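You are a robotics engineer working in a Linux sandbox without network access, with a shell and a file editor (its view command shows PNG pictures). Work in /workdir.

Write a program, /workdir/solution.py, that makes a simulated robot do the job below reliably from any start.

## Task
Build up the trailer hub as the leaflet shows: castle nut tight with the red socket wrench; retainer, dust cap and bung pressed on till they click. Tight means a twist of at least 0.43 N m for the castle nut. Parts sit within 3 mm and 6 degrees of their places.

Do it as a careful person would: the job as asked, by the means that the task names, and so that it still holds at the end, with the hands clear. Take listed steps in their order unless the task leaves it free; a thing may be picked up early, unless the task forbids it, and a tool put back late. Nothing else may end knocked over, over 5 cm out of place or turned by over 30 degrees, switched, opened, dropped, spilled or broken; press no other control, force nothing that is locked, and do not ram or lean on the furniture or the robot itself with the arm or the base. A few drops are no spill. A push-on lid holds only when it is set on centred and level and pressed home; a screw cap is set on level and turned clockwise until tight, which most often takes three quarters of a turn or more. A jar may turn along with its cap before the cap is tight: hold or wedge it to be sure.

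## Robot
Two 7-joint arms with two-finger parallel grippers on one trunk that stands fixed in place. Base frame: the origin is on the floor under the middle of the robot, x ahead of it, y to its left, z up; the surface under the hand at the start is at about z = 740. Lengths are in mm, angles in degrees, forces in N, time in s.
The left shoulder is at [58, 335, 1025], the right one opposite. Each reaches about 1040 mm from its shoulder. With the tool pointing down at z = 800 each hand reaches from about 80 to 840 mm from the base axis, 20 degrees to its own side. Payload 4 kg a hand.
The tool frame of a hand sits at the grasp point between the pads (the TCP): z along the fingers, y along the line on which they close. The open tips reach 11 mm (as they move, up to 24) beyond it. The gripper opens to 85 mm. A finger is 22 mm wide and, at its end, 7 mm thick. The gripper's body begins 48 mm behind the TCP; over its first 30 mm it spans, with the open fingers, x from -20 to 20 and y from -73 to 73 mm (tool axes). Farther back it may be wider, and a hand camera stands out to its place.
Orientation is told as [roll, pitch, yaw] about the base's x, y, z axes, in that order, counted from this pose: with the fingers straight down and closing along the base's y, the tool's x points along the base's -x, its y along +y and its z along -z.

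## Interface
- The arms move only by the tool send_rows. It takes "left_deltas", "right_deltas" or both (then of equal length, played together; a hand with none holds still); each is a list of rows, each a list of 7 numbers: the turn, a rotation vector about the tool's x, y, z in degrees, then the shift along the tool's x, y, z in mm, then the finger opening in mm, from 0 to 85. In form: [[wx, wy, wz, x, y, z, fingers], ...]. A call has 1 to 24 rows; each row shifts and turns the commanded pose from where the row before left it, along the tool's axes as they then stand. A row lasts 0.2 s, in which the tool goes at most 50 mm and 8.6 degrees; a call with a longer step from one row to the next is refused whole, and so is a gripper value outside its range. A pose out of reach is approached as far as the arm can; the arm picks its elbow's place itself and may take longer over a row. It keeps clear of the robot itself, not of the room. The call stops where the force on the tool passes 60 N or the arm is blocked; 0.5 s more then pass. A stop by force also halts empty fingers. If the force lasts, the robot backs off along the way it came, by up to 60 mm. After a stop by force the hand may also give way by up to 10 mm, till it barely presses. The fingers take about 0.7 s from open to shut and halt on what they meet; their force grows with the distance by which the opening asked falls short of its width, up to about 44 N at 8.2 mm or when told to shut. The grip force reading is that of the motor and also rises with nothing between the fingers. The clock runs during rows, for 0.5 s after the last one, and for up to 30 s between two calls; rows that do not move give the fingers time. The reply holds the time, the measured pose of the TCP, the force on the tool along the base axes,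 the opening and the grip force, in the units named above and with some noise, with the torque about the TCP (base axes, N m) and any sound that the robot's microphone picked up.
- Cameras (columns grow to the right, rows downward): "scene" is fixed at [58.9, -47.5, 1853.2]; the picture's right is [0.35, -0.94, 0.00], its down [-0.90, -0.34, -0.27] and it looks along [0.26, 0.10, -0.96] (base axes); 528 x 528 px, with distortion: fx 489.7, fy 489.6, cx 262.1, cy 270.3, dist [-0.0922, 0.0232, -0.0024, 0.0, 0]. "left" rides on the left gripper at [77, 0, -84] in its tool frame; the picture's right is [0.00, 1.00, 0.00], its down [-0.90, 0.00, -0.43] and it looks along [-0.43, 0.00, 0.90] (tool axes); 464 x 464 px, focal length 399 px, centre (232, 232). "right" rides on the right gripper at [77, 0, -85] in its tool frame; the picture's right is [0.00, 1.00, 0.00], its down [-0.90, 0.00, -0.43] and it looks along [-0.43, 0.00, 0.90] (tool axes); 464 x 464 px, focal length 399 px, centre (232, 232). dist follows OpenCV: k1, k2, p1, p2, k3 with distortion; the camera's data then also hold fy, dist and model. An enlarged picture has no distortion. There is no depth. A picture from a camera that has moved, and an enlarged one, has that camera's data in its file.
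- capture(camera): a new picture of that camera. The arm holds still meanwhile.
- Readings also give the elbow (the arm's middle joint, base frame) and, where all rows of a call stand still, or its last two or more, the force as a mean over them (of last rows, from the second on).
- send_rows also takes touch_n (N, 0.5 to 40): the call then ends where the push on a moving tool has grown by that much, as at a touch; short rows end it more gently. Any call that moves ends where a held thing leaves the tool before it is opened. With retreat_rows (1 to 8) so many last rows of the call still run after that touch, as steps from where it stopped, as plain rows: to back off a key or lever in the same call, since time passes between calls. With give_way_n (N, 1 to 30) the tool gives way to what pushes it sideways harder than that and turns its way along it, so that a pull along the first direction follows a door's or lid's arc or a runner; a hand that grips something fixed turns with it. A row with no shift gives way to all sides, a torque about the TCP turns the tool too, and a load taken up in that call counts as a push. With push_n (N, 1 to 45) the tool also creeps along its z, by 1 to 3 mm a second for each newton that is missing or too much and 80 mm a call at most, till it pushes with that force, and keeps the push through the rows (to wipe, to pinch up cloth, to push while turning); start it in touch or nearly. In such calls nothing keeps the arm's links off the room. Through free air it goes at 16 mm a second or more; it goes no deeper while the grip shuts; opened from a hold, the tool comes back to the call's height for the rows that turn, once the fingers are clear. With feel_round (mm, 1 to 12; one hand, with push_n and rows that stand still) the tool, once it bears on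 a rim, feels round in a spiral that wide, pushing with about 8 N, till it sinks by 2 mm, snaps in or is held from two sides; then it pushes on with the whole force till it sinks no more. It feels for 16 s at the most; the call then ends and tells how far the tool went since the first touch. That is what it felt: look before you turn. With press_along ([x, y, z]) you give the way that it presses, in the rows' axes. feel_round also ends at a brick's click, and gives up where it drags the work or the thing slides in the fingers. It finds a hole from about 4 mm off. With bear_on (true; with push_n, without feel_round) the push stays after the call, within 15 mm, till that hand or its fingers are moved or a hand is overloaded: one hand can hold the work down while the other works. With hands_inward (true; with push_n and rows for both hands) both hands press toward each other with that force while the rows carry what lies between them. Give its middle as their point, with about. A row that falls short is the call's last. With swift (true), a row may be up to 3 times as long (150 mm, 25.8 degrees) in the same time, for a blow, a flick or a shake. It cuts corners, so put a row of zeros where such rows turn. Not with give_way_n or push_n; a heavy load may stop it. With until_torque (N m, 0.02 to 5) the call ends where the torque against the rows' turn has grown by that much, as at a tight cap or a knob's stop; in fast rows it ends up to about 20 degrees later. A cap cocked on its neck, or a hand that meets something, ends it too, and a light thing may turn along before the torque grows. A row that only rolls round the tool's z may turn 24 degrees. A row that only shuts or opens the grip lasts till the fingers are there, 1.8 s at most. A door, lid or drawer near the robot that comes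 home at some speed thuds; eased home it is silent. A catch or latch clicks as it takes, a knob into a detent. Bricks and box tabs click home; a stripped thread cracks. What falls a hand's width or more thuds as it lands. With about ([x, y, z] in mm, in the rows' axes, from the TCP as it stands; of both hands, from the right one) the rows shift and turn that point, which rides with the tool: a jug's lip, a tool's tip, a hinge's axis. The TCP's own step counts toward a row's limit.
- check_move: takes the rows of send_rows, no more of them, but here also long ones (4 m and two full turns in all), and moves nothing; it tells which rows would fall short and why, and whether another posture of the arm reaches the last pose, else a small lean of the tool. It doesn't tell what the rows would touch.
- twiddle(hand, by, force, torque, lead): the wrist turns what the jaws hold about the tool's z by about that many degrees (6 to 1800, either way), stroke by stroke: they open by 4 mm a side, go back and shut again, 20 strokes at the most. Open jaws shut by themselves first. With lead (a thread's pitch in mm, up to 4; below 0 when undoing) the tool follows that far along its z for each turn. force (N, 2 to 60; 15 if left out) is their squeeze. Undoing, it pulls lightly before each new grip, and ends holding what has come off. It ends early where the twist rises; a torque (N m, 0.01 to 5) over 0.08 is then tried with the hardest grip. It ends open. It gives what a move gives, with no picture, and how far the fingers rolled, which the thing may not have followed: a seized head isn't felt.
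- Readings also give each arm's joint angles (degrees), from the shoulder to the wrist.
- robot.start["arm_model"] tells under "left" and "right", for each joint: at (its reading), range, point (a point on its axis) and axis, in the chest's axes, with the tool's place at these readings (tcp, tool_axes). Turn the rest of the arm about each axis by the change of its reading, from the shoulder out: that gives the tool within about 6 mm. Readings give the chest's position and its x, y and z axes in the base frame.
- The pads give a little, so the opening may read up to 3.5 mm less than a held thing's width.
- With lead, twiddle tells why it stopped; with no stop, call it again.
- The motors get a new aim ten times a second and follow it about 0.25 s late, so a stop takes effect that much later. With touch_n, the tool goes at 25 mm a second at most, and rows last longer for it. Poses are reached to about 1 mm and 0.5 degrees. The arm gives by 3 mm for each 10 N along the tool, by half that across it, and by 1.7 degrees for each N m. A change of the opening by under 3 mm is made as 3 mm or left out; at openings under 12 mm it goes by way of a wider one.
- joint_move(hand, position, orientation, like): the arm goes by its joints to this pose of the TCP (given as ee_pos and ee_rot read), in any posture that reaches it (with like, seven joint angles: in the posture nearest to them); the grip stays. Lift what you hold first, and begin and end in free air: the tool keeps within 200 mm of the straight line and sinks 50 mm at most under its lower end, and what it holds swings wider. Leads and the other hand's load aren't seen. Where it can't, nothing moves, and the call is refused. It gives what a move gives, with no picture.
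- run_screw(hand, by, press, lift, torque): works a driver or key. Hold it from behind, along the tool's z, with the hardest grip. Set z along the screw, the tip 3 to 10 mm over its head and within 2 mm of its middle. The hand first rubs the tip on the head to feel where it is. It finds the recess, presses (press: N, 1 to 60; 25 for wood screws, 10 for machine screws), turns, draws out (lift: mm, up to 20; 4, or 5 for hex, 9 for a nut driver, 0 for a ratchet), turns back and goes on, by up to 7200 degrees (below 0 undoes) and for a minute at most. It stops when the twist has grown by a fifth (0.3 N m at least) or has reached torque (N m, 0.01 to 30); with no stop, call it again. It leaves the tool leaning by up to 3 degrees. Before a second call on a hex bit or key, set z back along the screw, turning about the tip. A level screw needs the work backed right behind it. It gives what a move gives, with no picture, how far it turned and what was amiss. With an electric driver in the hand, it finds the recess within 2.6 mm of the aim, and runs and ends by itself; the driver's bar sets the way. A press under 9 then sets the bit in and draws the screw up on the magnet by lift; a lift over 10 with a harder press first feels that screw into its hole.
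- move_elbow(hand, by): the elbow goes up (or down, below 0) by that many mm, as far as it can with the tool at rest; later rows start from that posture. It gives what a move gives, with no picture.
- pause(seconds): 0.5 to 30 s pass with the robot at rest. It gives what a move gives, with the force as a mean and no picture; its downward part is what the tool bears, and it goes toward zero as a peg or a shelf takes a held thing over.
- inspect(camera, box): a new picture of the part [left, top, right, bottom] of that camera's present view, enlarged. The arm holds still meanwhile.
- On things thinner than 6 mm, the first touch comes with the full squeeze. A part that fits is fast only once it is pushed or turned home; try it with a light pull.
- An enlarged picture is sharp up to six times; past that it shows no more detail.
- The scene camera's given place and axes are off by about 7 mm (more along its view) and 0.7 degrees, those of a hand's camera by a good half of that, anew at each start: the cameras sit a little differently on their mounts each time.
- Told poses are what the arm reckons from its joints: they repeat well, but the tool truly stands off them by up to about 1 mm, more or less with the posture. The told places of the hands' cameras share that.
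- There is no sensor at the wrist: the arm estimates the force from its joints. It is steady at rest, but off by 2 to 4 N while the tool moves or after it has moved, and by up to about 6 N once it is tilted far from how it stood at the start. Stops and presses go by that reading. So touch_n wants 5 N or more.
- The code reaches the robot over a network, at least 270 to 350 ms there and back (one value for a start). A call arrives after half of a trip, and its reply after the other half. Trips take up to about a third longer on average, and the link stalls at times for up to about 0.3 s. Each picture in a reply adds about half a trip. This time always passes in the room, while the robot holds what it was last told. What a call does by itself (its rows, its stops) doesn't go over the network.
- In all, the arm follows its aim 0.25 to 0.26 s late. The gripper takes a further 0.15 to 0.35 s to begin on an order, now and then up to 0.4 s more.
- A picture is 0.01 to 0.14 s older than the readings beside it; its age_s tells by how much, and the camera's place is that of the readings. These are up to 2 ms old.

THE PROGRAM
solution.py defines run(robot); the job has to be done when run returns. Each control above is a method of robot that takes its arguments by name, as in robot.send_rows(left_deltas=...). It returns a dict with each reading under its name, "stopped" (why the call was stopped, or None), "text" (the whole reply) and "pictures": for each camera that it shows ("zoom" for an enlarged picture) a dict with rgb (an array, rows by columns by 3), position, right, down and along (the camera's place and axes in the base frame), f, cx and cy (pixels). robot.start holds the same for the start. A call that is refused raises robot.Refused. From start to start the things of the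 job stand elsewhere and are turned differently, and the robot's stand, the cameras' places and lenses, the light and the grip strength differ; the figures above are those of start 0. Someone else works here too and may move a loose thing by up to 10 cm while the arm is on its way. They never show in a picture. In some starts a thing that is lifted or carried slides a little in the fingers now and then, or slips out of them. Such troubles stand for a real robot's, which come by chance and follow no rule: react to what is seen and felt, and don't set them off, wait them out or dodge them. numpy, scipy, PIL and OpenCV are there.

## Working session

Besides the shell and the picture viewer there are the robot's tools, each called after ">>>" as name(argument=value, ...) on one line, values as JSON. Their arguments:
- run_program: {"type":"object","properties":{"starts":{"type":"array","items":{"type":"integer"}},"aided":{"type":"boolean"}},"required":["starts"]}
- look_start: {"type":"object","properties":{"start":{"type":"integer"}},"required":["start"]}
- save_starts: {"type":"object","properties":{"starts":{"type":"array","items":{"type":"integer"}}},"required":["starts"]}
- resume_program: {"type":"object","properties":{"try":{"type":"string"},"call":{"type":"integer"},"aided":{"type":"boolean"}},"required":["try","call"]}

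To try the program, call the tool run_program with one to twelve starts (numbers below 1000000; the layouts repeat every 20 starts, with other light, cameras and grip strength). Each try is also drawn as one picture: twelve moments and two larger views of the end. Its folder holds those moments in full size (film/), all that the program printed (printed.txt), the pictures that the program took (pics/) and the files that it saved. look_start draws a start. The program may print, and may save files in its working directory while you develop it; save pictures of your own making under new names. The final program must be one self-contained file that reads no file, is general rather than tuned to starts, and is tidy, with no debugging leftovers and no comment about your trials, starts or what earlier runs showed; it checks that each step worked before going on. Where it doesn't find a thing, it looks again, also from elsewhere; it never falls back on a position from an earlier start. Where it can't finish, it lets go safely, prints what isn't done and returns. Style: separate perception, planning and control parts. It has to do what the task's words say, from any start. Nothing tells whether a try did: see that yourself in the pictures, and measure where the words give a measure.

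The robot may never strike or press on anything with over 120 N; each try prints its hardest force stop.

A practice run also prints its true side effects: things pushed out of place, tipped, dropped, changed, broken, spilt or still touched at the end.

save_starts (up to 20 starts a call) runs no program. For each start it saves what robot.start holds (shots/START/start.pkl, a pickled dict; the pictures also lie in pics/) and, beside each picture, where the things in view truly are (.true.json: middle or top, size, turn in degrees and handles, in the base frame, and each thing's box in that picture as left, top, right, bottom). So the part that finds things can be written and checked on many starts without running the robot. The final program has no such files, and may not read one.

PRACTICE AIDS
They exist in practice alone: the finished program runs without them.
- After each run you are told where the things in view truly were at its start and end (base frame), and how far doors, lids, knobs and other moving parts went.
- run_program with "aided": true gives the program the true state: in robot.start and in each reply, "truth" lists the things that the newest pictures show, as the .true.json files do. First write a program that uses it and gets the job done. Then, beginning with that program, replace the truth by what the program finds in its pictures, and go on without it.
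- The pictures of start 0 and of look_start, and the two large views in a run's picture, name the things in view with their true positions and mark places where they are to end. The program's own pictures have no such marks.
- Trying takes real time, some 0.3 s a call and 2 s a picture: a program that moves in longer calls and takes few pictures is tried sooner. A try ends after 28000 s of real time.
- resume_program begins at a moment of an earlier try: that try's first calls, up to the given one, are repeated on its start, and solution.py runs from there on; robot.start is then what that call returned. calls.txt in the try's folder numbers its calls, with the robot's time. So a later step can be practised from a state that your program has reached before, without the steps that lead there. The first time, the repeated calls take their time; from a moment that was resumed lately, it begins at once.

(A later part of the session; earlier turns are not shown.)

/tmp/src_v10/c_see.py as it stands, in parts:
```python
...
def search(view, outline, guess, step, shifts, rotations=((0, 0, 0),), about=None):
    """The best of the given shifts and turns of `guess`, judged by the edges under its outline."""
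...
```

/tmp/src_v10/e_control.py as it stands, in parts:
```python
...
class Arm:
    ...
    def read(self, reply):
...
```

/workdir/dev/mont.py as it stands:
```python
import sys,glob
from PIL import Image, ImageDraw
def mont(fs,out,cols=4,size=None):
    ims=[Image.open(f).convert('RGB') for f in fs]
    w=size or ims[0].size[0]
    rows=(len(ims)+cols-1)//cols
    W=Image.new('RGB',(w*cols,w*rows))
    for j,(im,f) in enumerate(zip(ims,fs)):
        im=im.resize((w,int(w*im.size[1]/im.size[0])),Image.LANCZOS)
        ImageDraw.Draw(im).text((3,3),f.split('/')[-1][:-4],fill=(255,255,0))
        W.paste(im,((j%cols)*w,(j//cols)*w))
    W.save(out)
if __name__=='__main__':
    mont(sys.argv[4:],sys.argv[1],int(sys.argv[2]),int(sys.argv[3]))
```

View /tmp/ends.png

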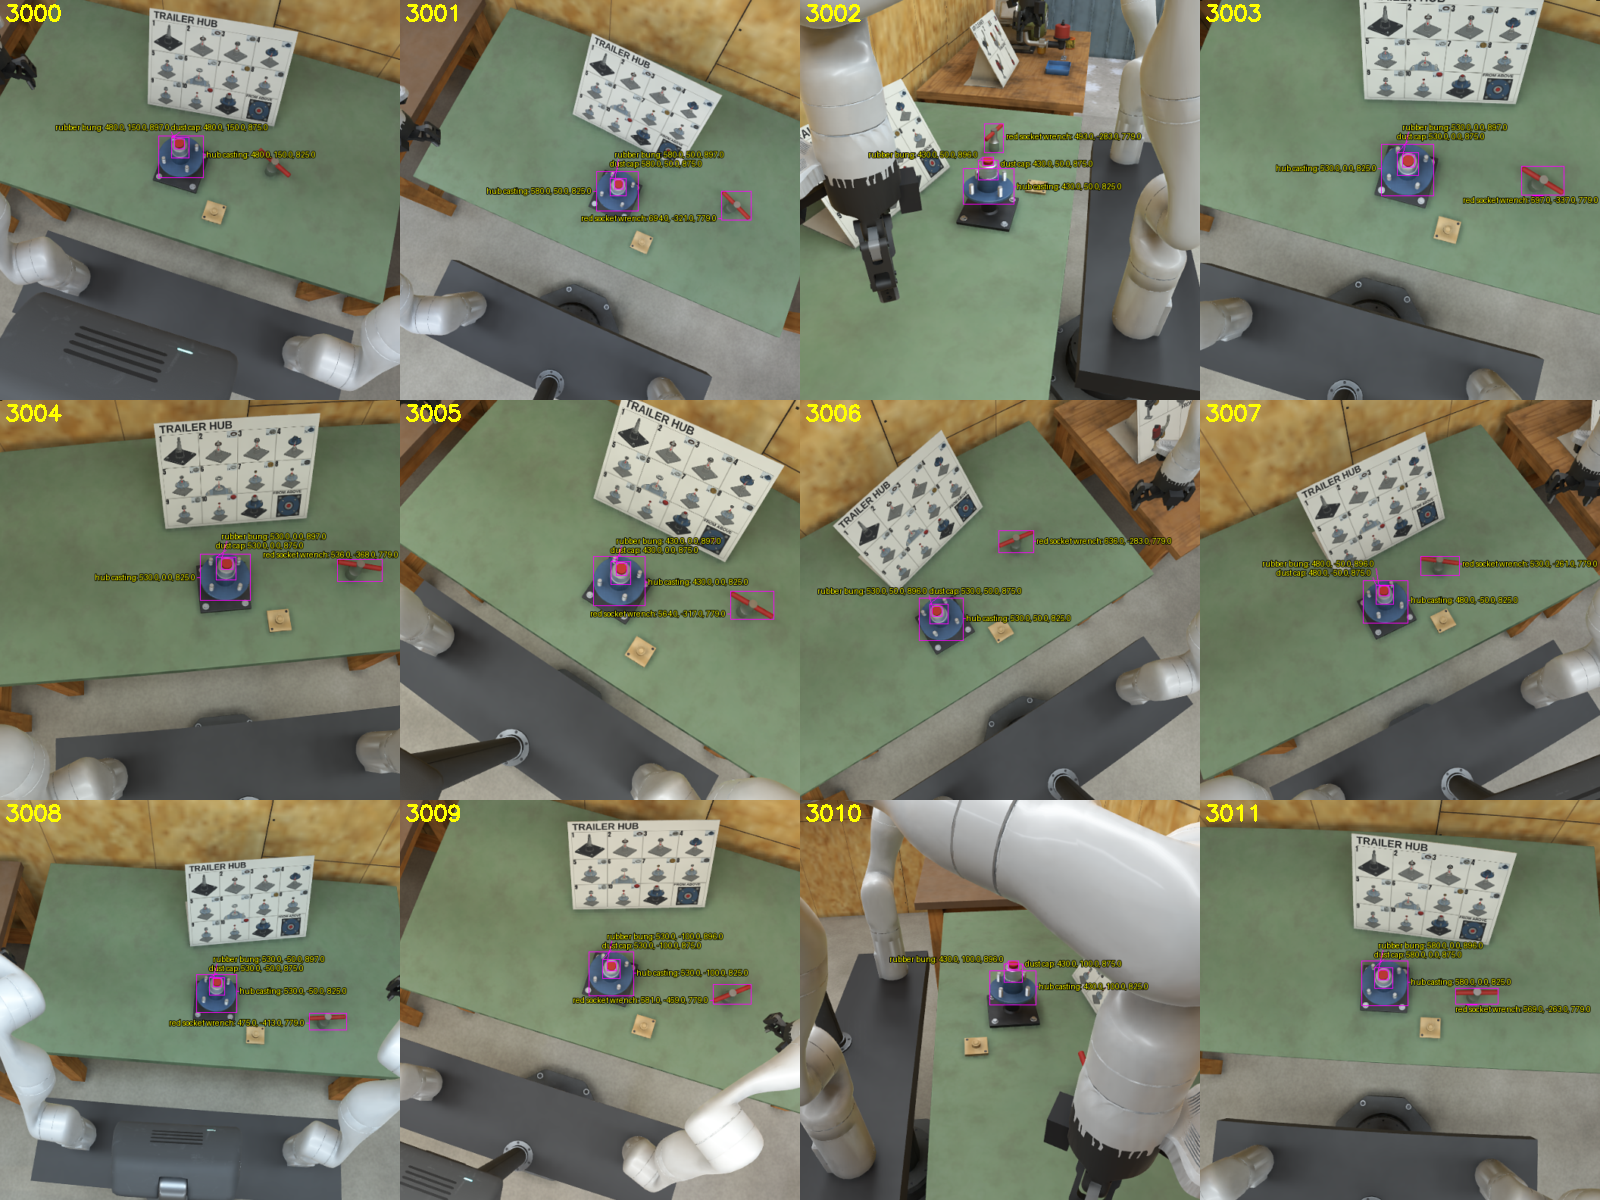

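```bash
cd /workdir; cat /tmp/mont.py; for s in $(seq 3000 3011); do echo $s pics $(ls runs/055_start$s/pics/*.png | wc -l) $(awk '{print $4}' runs/055_start$s/calls.txt | sort | uniq -c | tr '\n' ' '); done; ls runs/055_start3010/pics | head -8; cat runs/055_start3010/pics/$(ls runs/055_start3010/pics | grep json | sed -n 30p) | head -c 700
```

```text
import sys,os,cv2,numpy as np,json
d='/workdir/runs/%s/pics/'%sys.argv[1]; a,b=int(sys.argv[2]),int(sys.argv[3]); S=int(sys.argv[4]) if len(sys.argv)>4 else 300; C=int(sys.argv[5]) if len(sys.argv)>5 else 6
fs=[f for f in sorted(os.listdir(d),key=lambda f:int(f.split('_')[0])) if f.endswith('png') and a<=int(f.split('_')[0])<=b]
ims=[]
for f in fs:
    im=cv2.resize(cv2.imread(d+f),(S,S),interpolation=cv2.INTER_AREA); j=json.load(open(d+f[:-4]+'.json'))
    cv2.putText(im,f[:-4]+' %d %d %d'%tuple(j['position']),(3,14),0,0.45,(0,255,255),1); ims.append(im)
ims+= [ims[0]*0]*(-len(ims)%C)
cv2.imwrite('/tmp/h1.png',np.vstack([np.hstack(ims[i:i+C]) for i in range(0,len(ims),C)]))
3000 pics 79 30 capture 46 inspect 473 send_rows 2 twiddle
3001 pics 79 30 capture 46 inspect 476 send_rows 2 twiddle
3002 pics 78 28 capture 47 inspect 453 send_rows 3 twiddle
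3003 pics 78 29 capture 46 inspect 464 send_rows 2 twiddle
3004 pics 79 30 capture 46 inspect 431 send_rows 2 twiddle
3005 pics 82 32 capture 47 inspect 464 send_rows 2 twiddle
3006 pics 87 35 capture 49 inspect 529 send_rows 2 twiddle
3007 pics 83 33 capture 47 inspect 442 send_rows 2 twiddle
3008 pics 91 35 capture 53 inspect 615 send_rows 2 twiddle
3009 pics 86 34 capture 49 inspect 1 joint_move 536 send_rows 2 twiddle
3010 pics 87 35 capture 49 inspect 553 send_rows 2 twiddle
3011 pics 81 31 capture 47 inspect 557 send_rows 2 twiddle
000_left.json
000_left.png
000_right.json
000_right.png
000_scene.json
000_scene.png
008_left.json
008_left.png
{"position": [305.1, 148.5, 874.2], "right": [0.8949, -0.4463, -0.0012], "down": [-0.4027, -0.8086, 0.429], "along": [-0.1924, -0.3835, -0.9033], "f": 889.3, "cx": 237.6, "cy": 124.9, "age_s": 0.097}
```

```bash
cd /workdir; for s in 3006 3008 3009 3010 3011; do python3 /tmp/mont.py 055_start$s 70 900 170 11; cp /tmp/h1.png /tmp/m$s.png; done; python3 -c "
import cv2
for s in (3006,3008,3009,3010,3011): print(cv2.imread(f'/tmp/m{s}.png').shape)"
```

```text
(1020, 1870, 3)
(1020, 1870, 3)
(1020, 1870, 3)
(1020, 1870, 3)
(1020, 1870, 3)
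```

View /tmp/m3010.png

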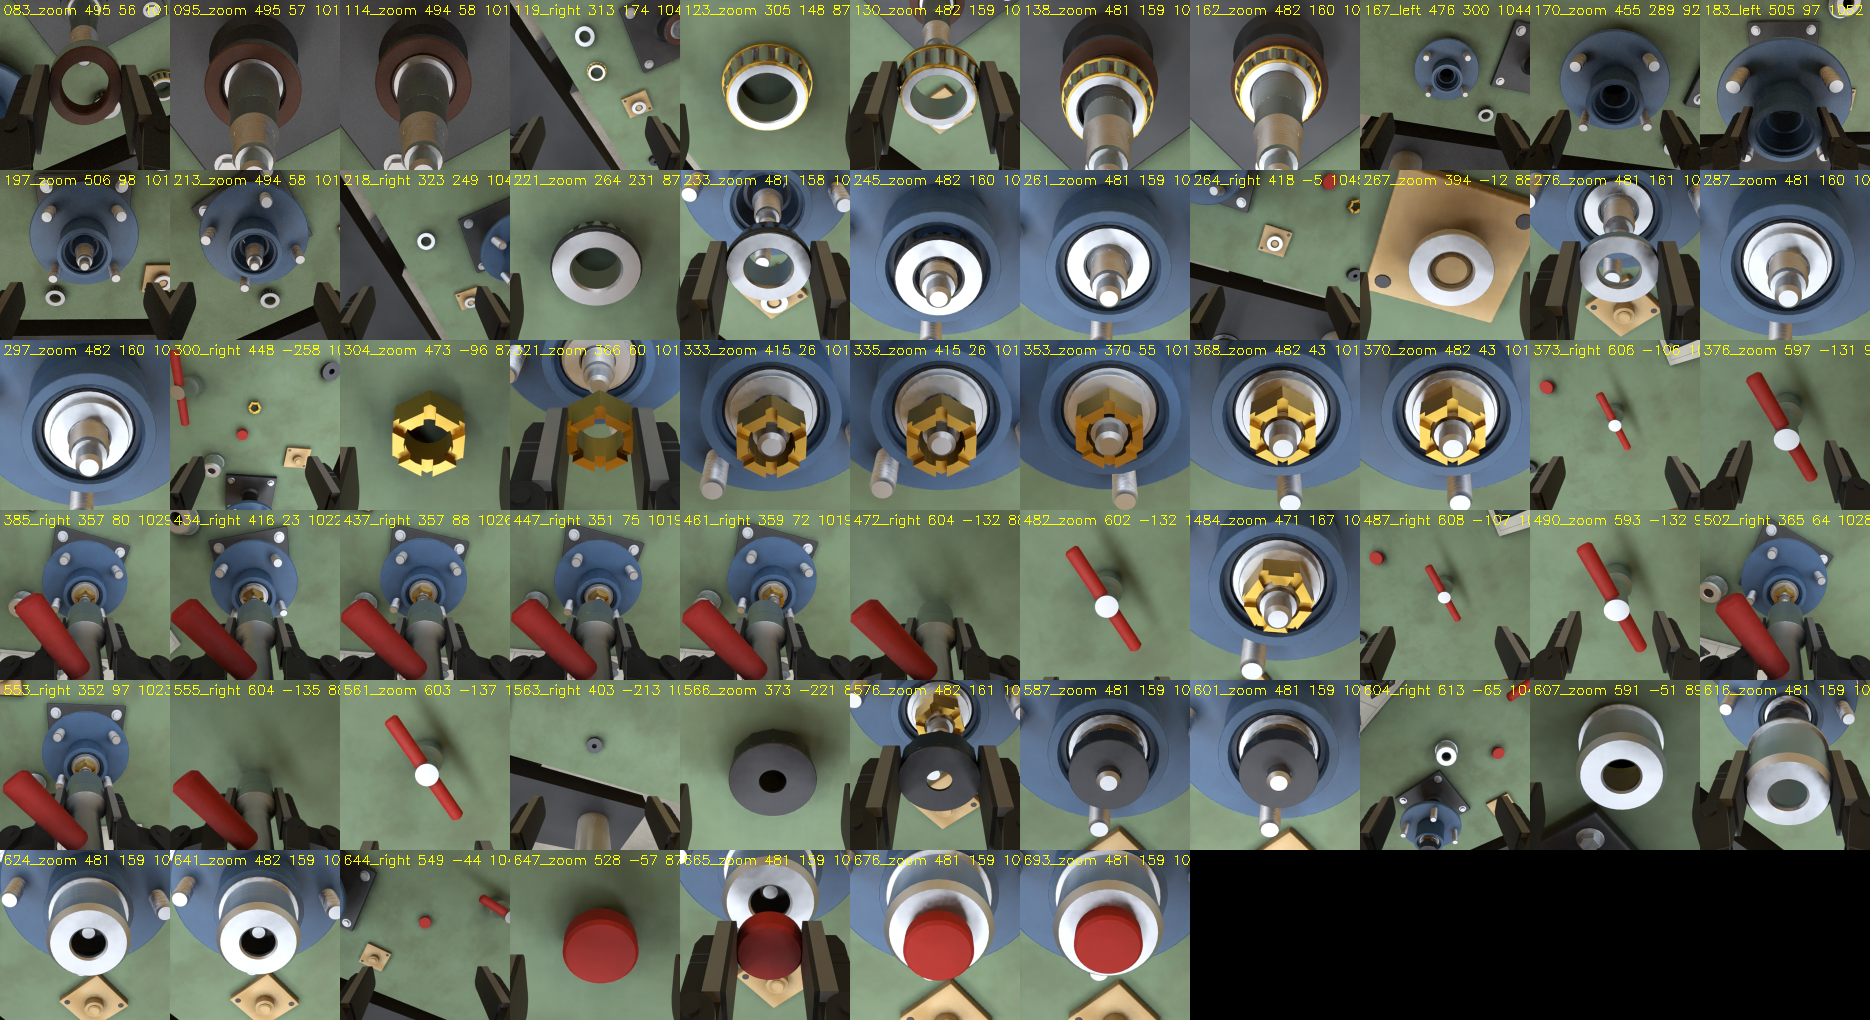

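View /tmp/m3008.png

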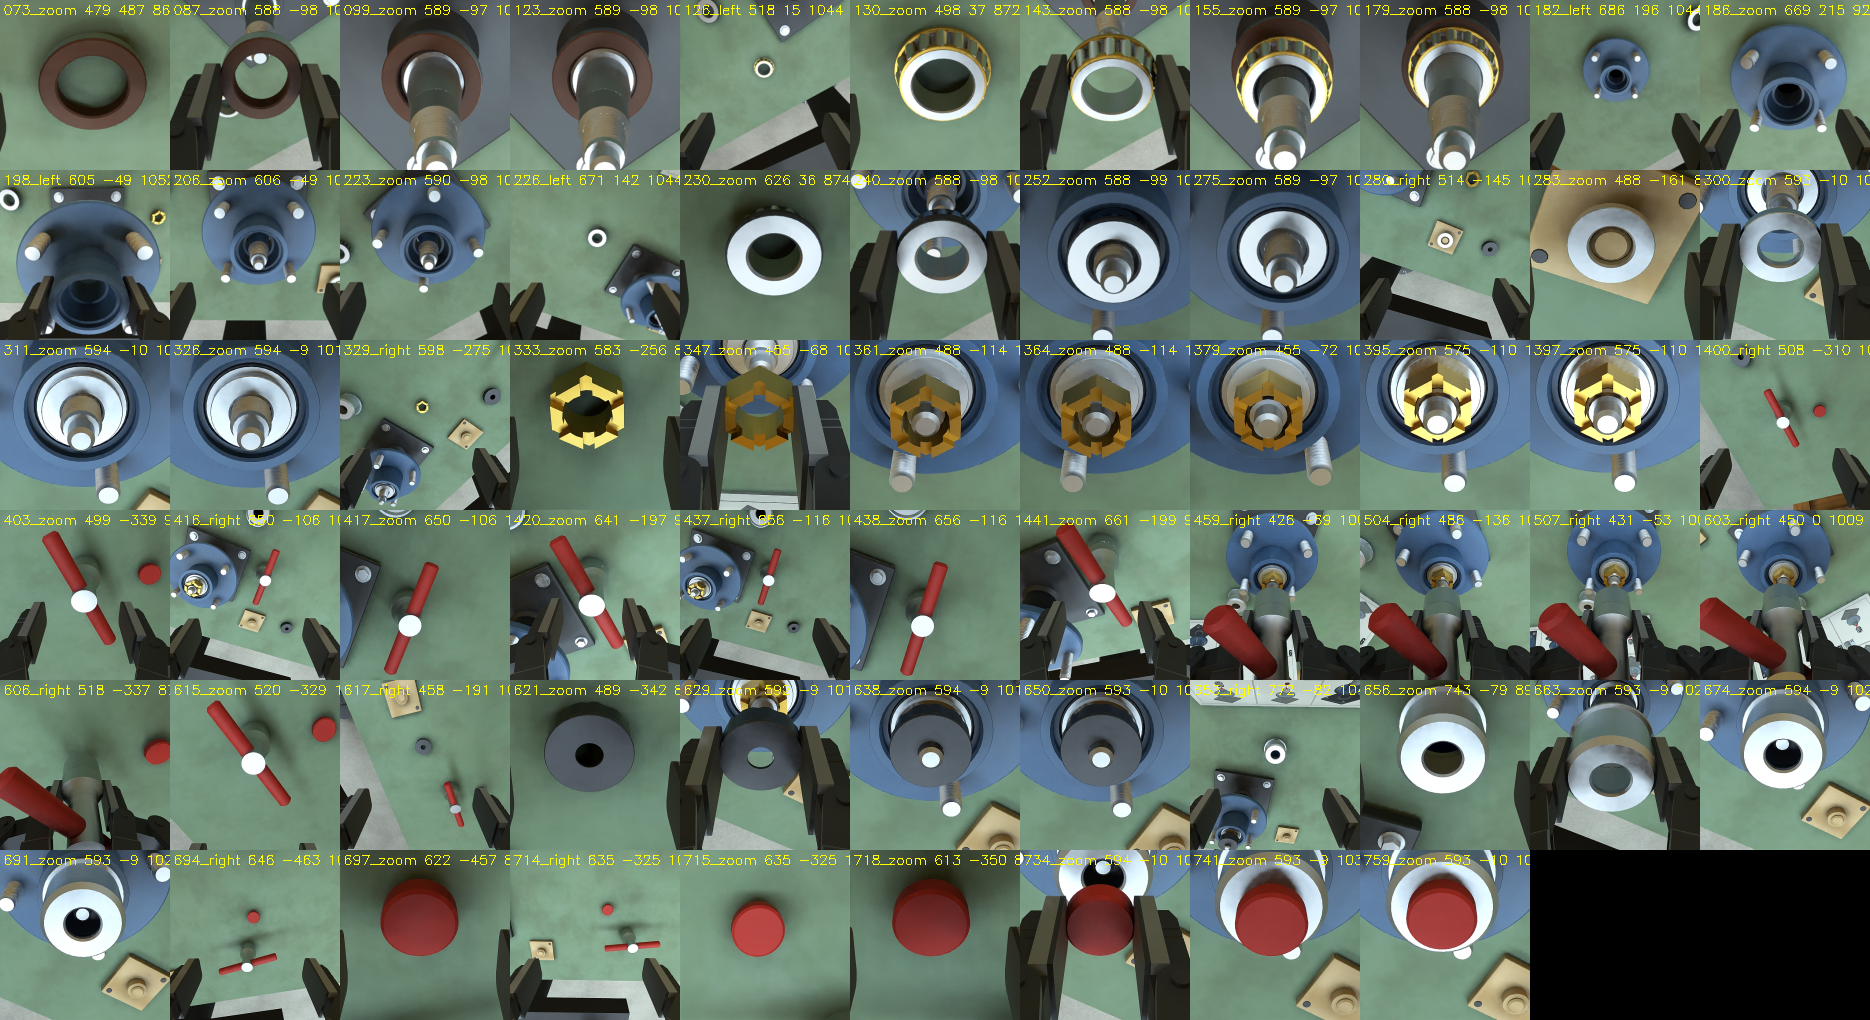

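View /tmp/m3006.png

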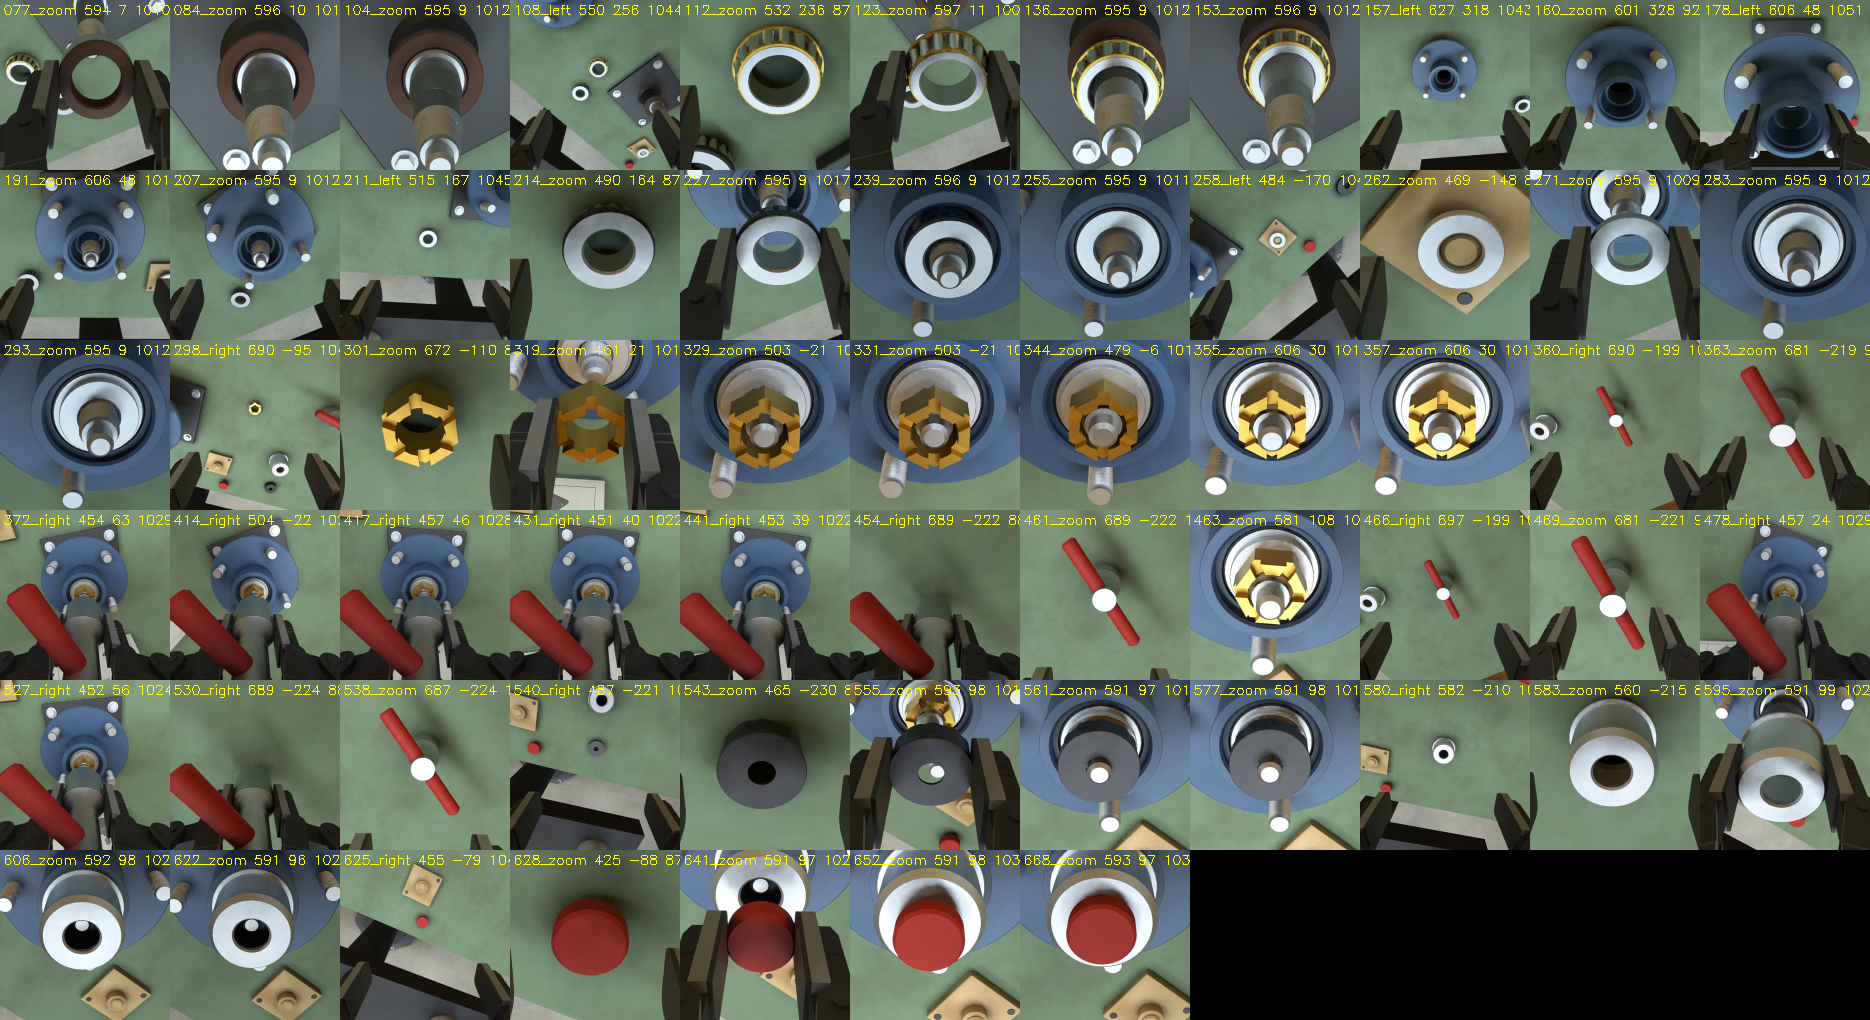

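View /tmp/m3009.png

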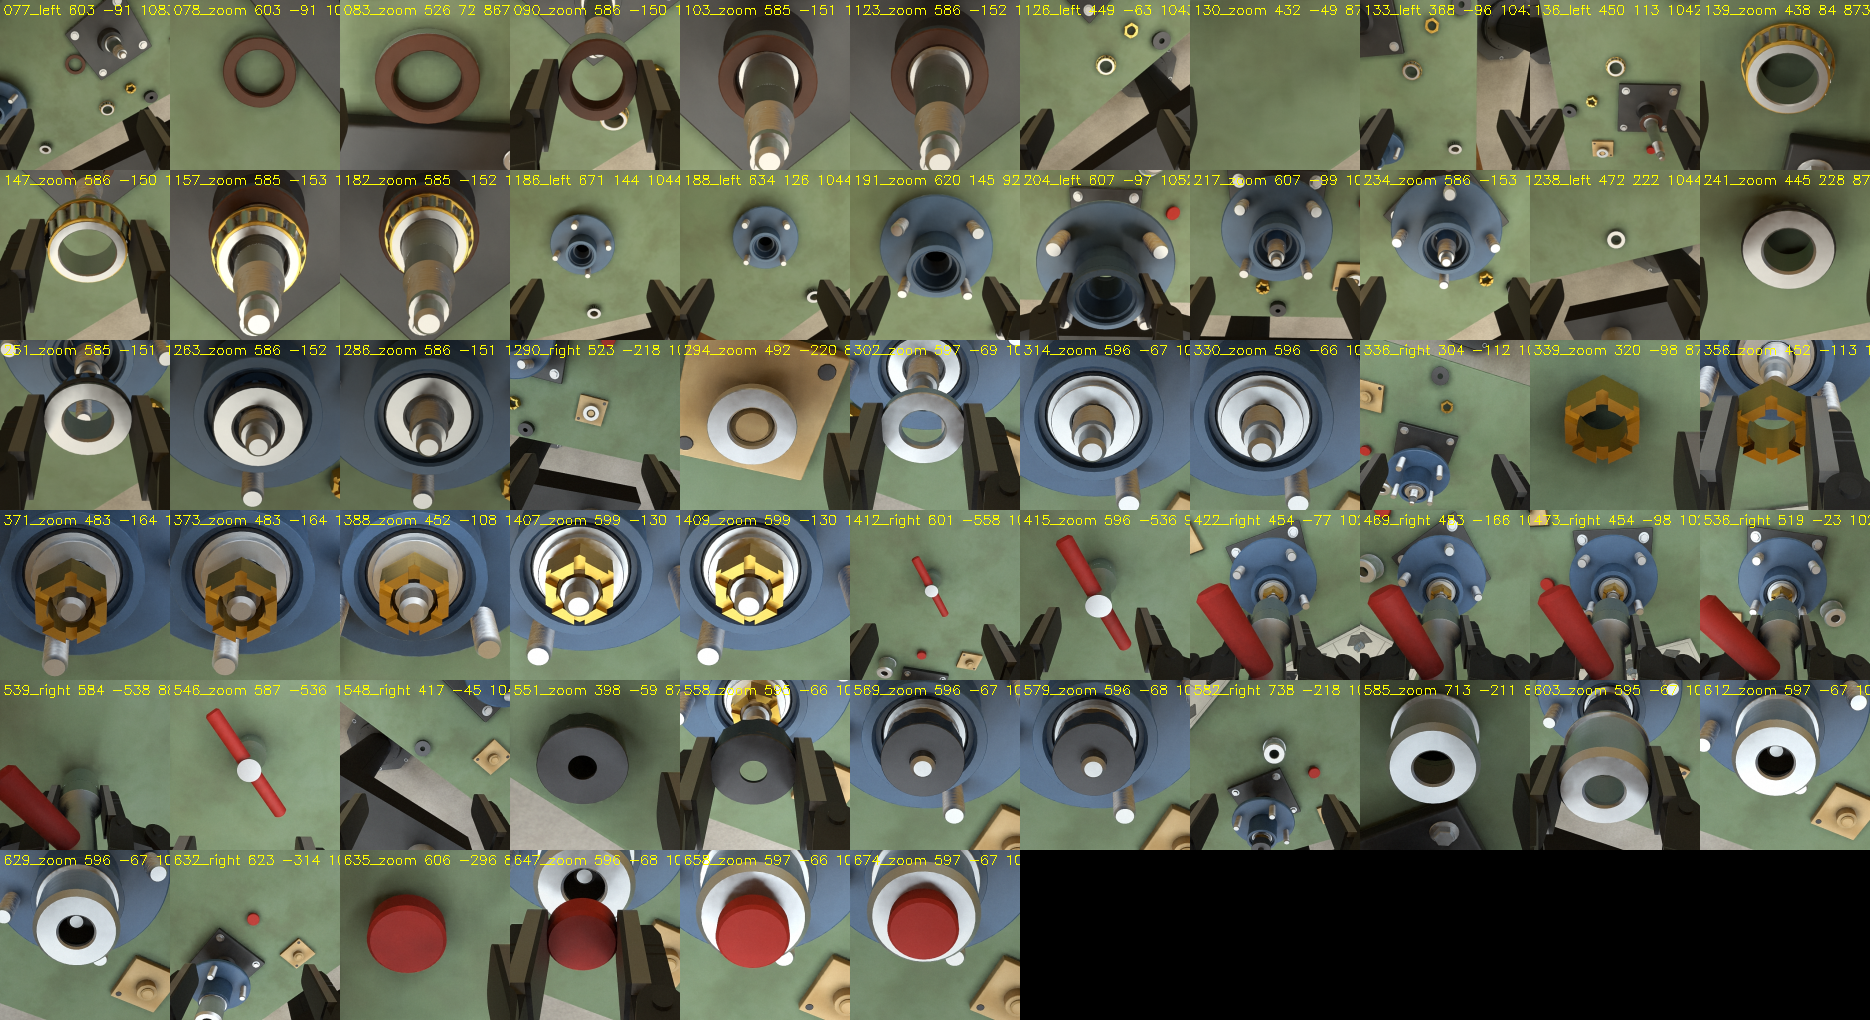

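View /tmp/m3011.png

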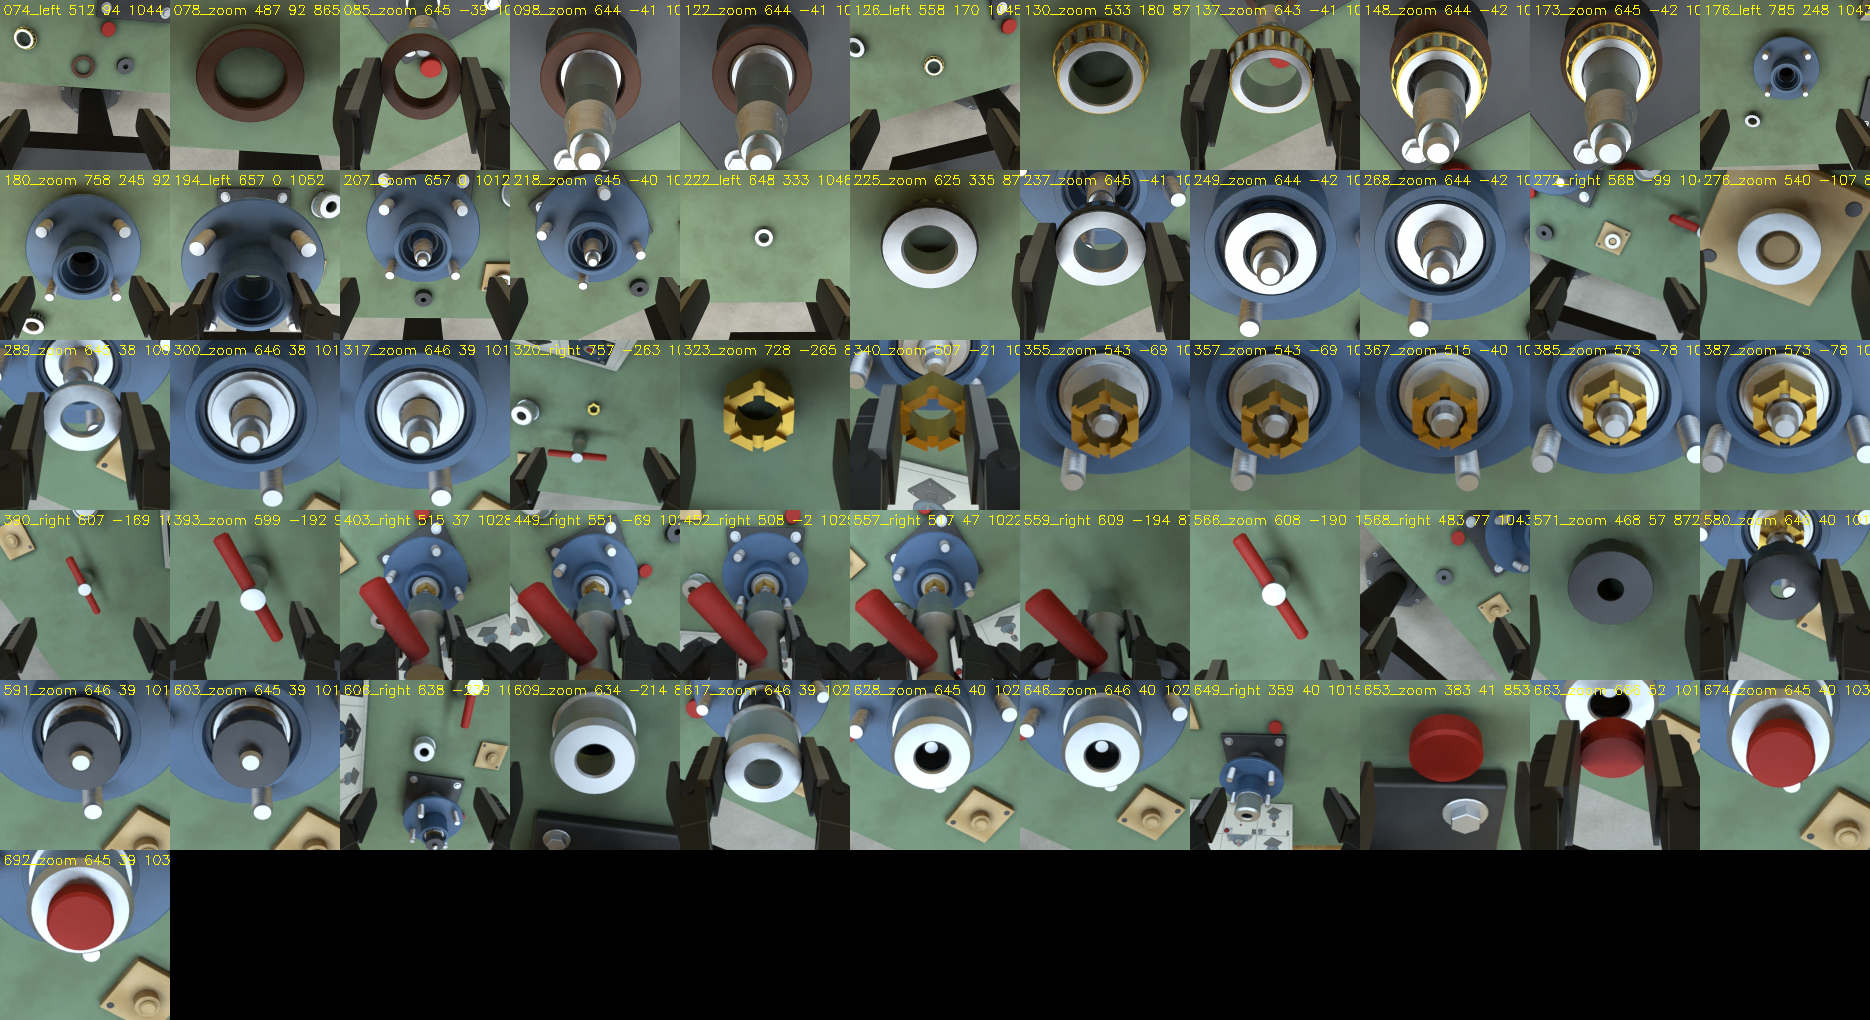

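```bash
cd /workdir; cat dev/pics.py; cat dev/mkstate.py | head -40; grep -h -B3 -A12 "turned" runs/04[3-8]*/dbg.txt 2>/dev/null | grep -v "held\|carry" | head -90
```

```text
from logs import *
import json
def load(path):
    j=json.load(open(path[:-4]+'.json')); j['rgb']=cv2.imread(path)[...,::-1].copy(); return View(j)
# mkstate.py RUN: rebuild the job's knowledge from the pictures of a clean run
import sys; sys.path.insert(0,'/workdir/dev')
from pics import *
import os, base64, zlib
exec(open('/workdir/dev/dbg.py').read().split('def _enc')[1].join(['def _enc','']).split('def checkpoint')[0])
d='/workdir/runs/%s/pics/'%sys.argv[1]
fs=[f for f in sorted(os.listdir(d),key=lambda f:int(f.split('_')[0])) if f.endswith('png') and not f.startswith('000')]
n=next(i for i,f in enumerate(fs) if 'zoom' in f)-1
views=[load(d+f) for f in fs[:n]]; sc=Scene()
sc.spindle=max([t for v in views for t in spot(v,[SPINDLE])],key=lambda t:t.match); sc.top=table_top(views[:8])
sc.leaflet=leaflet_cylinders(leaflet_foot(views[:8],sc.spindle.pos[0])); sc.note([t for v in views for t in spot(v,sc.wanted())])
corr={};axes={}
for k,side in enumerate(('right','left')):
    V=[load(d+f) for f in fs[n+6*k:n+6*k+6]]
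    c,found=calibrate(V[::2],V[1::2],sc.spindle); sc.spindle=found; corr[side]=c; axes[side]=found.pos
homes=dict(sc.loose)
kind=KINDS[sys.argv[2]]
for k in PARTS[:PARTS.index(kind) if kind is not WRENCH else 6]:
    sc.loose.pop(k); sc.fitted.append(Thing(k,at_height(axes['left'],TABLE_Z+k.seat),turn(UP*(sc.spindle.yaw+45))))
sc.loose.pop(kind); sc.fallen[kind]=vec(float(sys.argv[3]),float(sys.argv[4]),760)
st=dict(call=0,t=0,scene=_enc(sc.__dict__),side=sys.argv[5],job=_enc(dict(axes=axes,homes={kind:homes[kind]},surveys=1)),arms=[dict(correction=corr[s]) for s in ('left','right')])
open('/tmp/blob.py','w').write('''BLOB = %r
def main(robot):
    job = restore(robot, BLOB); kind = KINDS[%r]
    job.tighten_nut() if kind is WRENCH else job.put_on(kind)
    print('done')
''' % (base64.b64encode(pickle.dumps(st)),kind.name))
print(axes,corr)
pickle.dump(st,open('/tmp/st.pkl','wb'))
1176   hold 0.93 [-0.8 -0.1 -0.4] e(-0.4 -0.1 0.1 y-0 t0)
1184   lowered 133.8 [ -0.4   0.3 -15.2] [-1.8  0.8 -4.2]
1204   felt 117.3 [ -1.8   0.1 -31.8] [1.  1.7 7. ]
1214   turned -27.4 0.16 0
1221   turned -46.3 0.04 0
1228   turned -65.4 0.05 0
1235   turned -84.2 0.1 0
1243   turned -103.3 0.23 0
1250   turned -122.1 0.09 0
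1257   turned -141.1 -0.07 0
1265   turned -160.3 0.03 0
1272   turned -179.2 0.01 0
1279   turned -198.2 0.09 0
1287   turned -217.1 0.12 0
1294   turned -236.1 -0.05 0
1301   turned -254.9 0.08 0
1309   turned -273.9 0.13 0
1314   turned -283.8 0.1 0
1315   eased -282.5 -0.02 [2.7 0.6 4.3]
1318   hold 0.9 [ 1.  -0.8 -4.4] e(0.5 -1.5 0.4 y-1 t0)
1328   hold 0.94 [-0.8  0.2  0.7] e(-0.5 -0.6 0.9 y-0 t0)
1338   lowered 133.4 [ -0.   -0.1 -15.6] [ 0.8  1.  -3. ]
1346   felt 119.7 [ -1.8  -0.7 -29.3] [-0.5  0.   1.9]
1356   turned -2.6 0.18 0
1364   turned -21.6 0.13 0
1371   turned -40.6 0.06 0
1379   turned -59.2 0.18 0
1386    stop [478.9 151.9 895.1] [-0.9  2.9 -1.2] stopped in row 15 (right hand): the torque grew by the amount asked; the commanded pose is
1388   turned -69.4 -0.13 4
1391   turned -70.4 0.52 3
1393   turned -71.6 0.47 2
1396   turned -72.5 0.49 1
1399   turned -73.5 0.52 0
1400    stop [479.  152.  895.1] [-1.9  1.3 -3.4] stopped in row 3 (right hand): the torque grew by the amount asked; the commanded pose is 
1402   turned -73.8 -0.1 4
1405   turned -74.7 0.43 3
1408   turned -76.3 0.35 2
1410   turned -77.0 0.45 1
1413   turned -78.2 0.73 0
1415    stop [479.4 152.  895.3] [-1.4  1.3 -3.5] stopped in row 4 (right hand): the torque grew by the amount asked; the commanded pose is 
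1416   turned -78.6 -0.11 4
1419   turned -79.4 0.44 3
1422   turned -80.7 0.75 2
1424   turned -81.7 0.73 1
1427   turned -82.8 0.75 0
1429    stop [479.5 152.1 895.6] [-1.1  1.6 -4.1] stopped in row 3 (right hand): the torque grew by the amount asked; the commanded pose is 
1430   turned -83.1 -0.04 4
1433   turned -83.9 0.72 3
1436   turned -85.0 0.93 2
1437   eased -82.2 -0.1 [-1.2  2.2 -3.5]
1439   hold 0.91 [-0.1  2.2 -0.6] e(1.2 1.4 0.2 y-1 t1)
1439 Traceback (most recent call last):
  File "solution.py", line 2092, in run
    try: main(Spy(robot))
         ~~~~^^^^^^^^^^^^
  File "solution.py", line 2131, in main
    _main(robot)
    ~~~~~^^^^^^^
  File "solution.py", line 2008, in run
    steps[0][1]()
--
 960   lowered 135.2 [  0.5  -0.5 -13.8] [ 0.7  0.1 -2.1]
 968   felt 120.7 [ -1.9  -0.2 -28.3] [ 0.1 -0.4 -2.1]
 977   turned -5.6 -0.06 0
 985   turned -24.5 0.05 0
 992   turned -43.8 0.03 0
 999   turned -62.6 0.11 0
1006   turned -81.4 0.04 0
1013   turned -100.7 -0.02 0
1021   turned -119.6 -0.05 0
1028   turned -138.6 -0.01 0
1035   turned -157.6 -0.03 0
1042   turned -176.5 -0.09 0
1049   turned -195.6 -0.12 0
1057   turned -214.4 0.02 0
1064   turned -233.4 0.03 0
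1071   turned -252.1 0.18 0
1079   turned -270.7 0.16 0
1085   turned -281.2 0.31 0
1086   eased -279.9 -0.03 [ 2.5  0.7 -4.6]
1088   hold 0.86 [-0.3 -1.2  0.3] e(0.2 0.7 0.3 y0 t1)
1098   hold 0.92 [ 1.6  0.9 -0.7] e(-2.0 0.8 1.1 y0 t0)
1107   lowered 133.7 [ -0.1  -0.1 -15.3] [-0.2  0.8 -2.3]
1121   felt 133.3 [ -0.3  -0.3 -15.8] [-0.2 -0.5 -3.5]
1130   felt 133.0 [ -1.3  -2.  -16.1] [ 1.9 -0.6 -2.6]
--
1101   lowered 136.3 [ -0.3   0.1 -12.7] [ 2.   1.7 -1.6]
1109   felt 121.1 [ -2.5  -1.1 -27.9] [ 0.6  1.5 -2.3]
1119   turned -8.2 -0.05 0
1126   turned -26.8 0.01 0
```

```bash
cd /workdir; python3 - <<'EOF'
import glob,re
for f in sorted(glob.glob('/workdir/runs/*/dbg.txt')):
    if int(f.split('/')[-2][:3])<30: continue
    L=open(f).read().split('\n'); on=False; out=[]; last=None
    for l in L:
        if '== tighten' in l: on=True
        elif '==' in l: on=False
        if not on: continue
        m=re.search(r'(lowered|felt) ([\d.]+) \[\s*(\S+)\s+(\S+)',l)
        if m: out.append('%s%.0f(%.0f,%.0f)'%(m.group(1)[0],float(m.group(2)),float(m.group(3)),float(m.group(4))))
        m=re.search(r'turned (\S+) (\S+)',l)
        if m: last=m.groups()
        if 'eased' in l: out.append('| T%s |'%last[1])
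        if ' seen ' in l: out.append('[see %s]'%re.search(r'y(-?\d+)',l).group(1) if re.search(r'y(-?\d+)',l) else '[see]')
    if out: print(f.split('/')[-2],' '.join(out))
EOF
```

```text
041_start10 [see -0] l135(0,0) f120(-2,-2) | T-0.06 | l131(0,-0) f118(-2,-2)
041_start11 [see -1] l135(0,-0) f120(-3,0) | T0.22 | l133(0,-0) f119(-3,-0) | T0.95 |
041_start12 [see 2] l134(0,-0) f118(-2,0) | T-0.05 | l129(0,0) f116(-1,0) | T1.06 |
041_start13 [see 2] l121(1,0) | T-0.05 | l134(-0,0) f120(2,1) | T0.94 |
041_start14 [see 1] l134(-0,-0) f120(-1,-1) | T0.9 |
041_start15 [see -0] l135(-0,0) f121(-2,-0) | T0.09 | l133(0,-0) f120(-1,-0) | T0.9 |
041_start16 [see -0] l134(-0,1) f120(-2,0) | T0.04 | l132(0,-0) f119(-3,-2) | T0.99 |
041_start17 [see 1] l135(0,0) f121(-1,-1) | T0.22 | l132(-1,-0) f120(-1,-0) | T0.91 |
041_start18 [see 0] l135(-0,-0) f120(1,1) | T0.31 | l128(0,1) | T0.94 |
041_start2 [see -0] l133(-1,-1) f118(-1,-1) | T0.08 | l133(0,0) f119(-2,-1) | T0.9 |
041_start6 [see 2] l135(0,0) f120(-3,2) | T0.09 | l120(-1,-0) | T1.02 |
043_start0 [see -0] l134(-0,0) f117(-2,0) | T0.1 | l133(-0,-0) f120(-2,-1) | T0.93 |
043_start10 [see -0] l135(0,-0) f121(-2,-0) | T0.31 | l134(-0,-0) f133(-0,-0) f133(-1,-2) l134(-0,-0) f133(-2,-1) f134(-4,-1) l134(0,-0) f133(-0,0) f134(2,0) [see 0]
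043_start13 [see 2] l136(-0,0) f121(-2,-1) | T0.02 | l134(-0,0) f120(-2,-1) | T0.93 |
043_start3 [see 1] l120(-0,0) | T0.93 |
043_start5 [see -0] [see -18] l121(-1,1) | T0.12 | l134(0,0) f121(-0,0) | T0.97 |
043_start7 [see 0] l134(1,-0) f118(-3,0) | T-0.03 | l134(0,0) f121(-1,-0) | T0.94 |
043_start8 [see 0] l134(0,0) f114(-0,-0) | T0.13 | l133(0,0) f118(-1,0) | T0.94 |
043_start9 [see 0] l135(0,0) f121(-2,0) | T0.0 | l134(1,0) f120(-2,1) | T0.96 |
045_start420 [see -1] l134(-1,0) f120(-1,-1) | T0.93 |
045_start441 [see -0] l121(-1,1) | T0.03 | l133(-0,0) f120(-2,-0) | T0.95 |
045_start463 [see -0] l134(0,-0) f119(-2,1) | T0.21 | l133(0,-1) f132(1,-1) f132(-1,-2) l133(-0,0) f134(-4,0) f133(-1,1) l133(0,-0) f132(-1,-0) f132(-2,-1) [see -0] l132(-0,0) f119(-2,-1) | T0.9 |
045_start484 [see -1] l135(-0,-1) f120(-3,0) | T-0.03 | l134(-0,-1) f120(-2,1) | T1.32 |
045_start505 [see -0] l134(0,-0) f116(-2,-0) | T-0.13 | l134(0,-0) f120(-2,-1) | T0.9 |
045_start527 [see 0] l136(0,0) f120(-2,1) | T0.05 | l134(0,0) f120(-2,0) | T1.4 |
045_start548 [see -0] l120(-1,1) | T0.12 | l134(-0,1) f133(-2,1) f133(-3,-1) l133(-0,-1) f132(-1,0) f132(-3,-1) l133(-0,-1) f132(-2,-0) f133(-3,-1) [see -0] l132(0,0) f118(-1,-1) | T0.96 |
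045_start569 [see -1] l121(-1,1) | T0.18 | l134(0,0) f120(-1,1) | T1.39 |
045_start599 [see 0] l121(-0,-0) | T0.0 | l134(-0,0) f120(-2,-1) | T0.9 |
045_start602 [see 0] l135(0,-1) f121(-1,-0) | T0.26 | l120(-1,-0) | T0.91 |
045_start636 [see 0] l120(-1,1) | T0.05 | l134(-0,0) f119(-2,0) | T0.9 |
045_start655 [see 0] l136(-0,-0) f121(-2,2) | T0.08 | l134(-0,0) f120(-2,0) | T0.95 |
```

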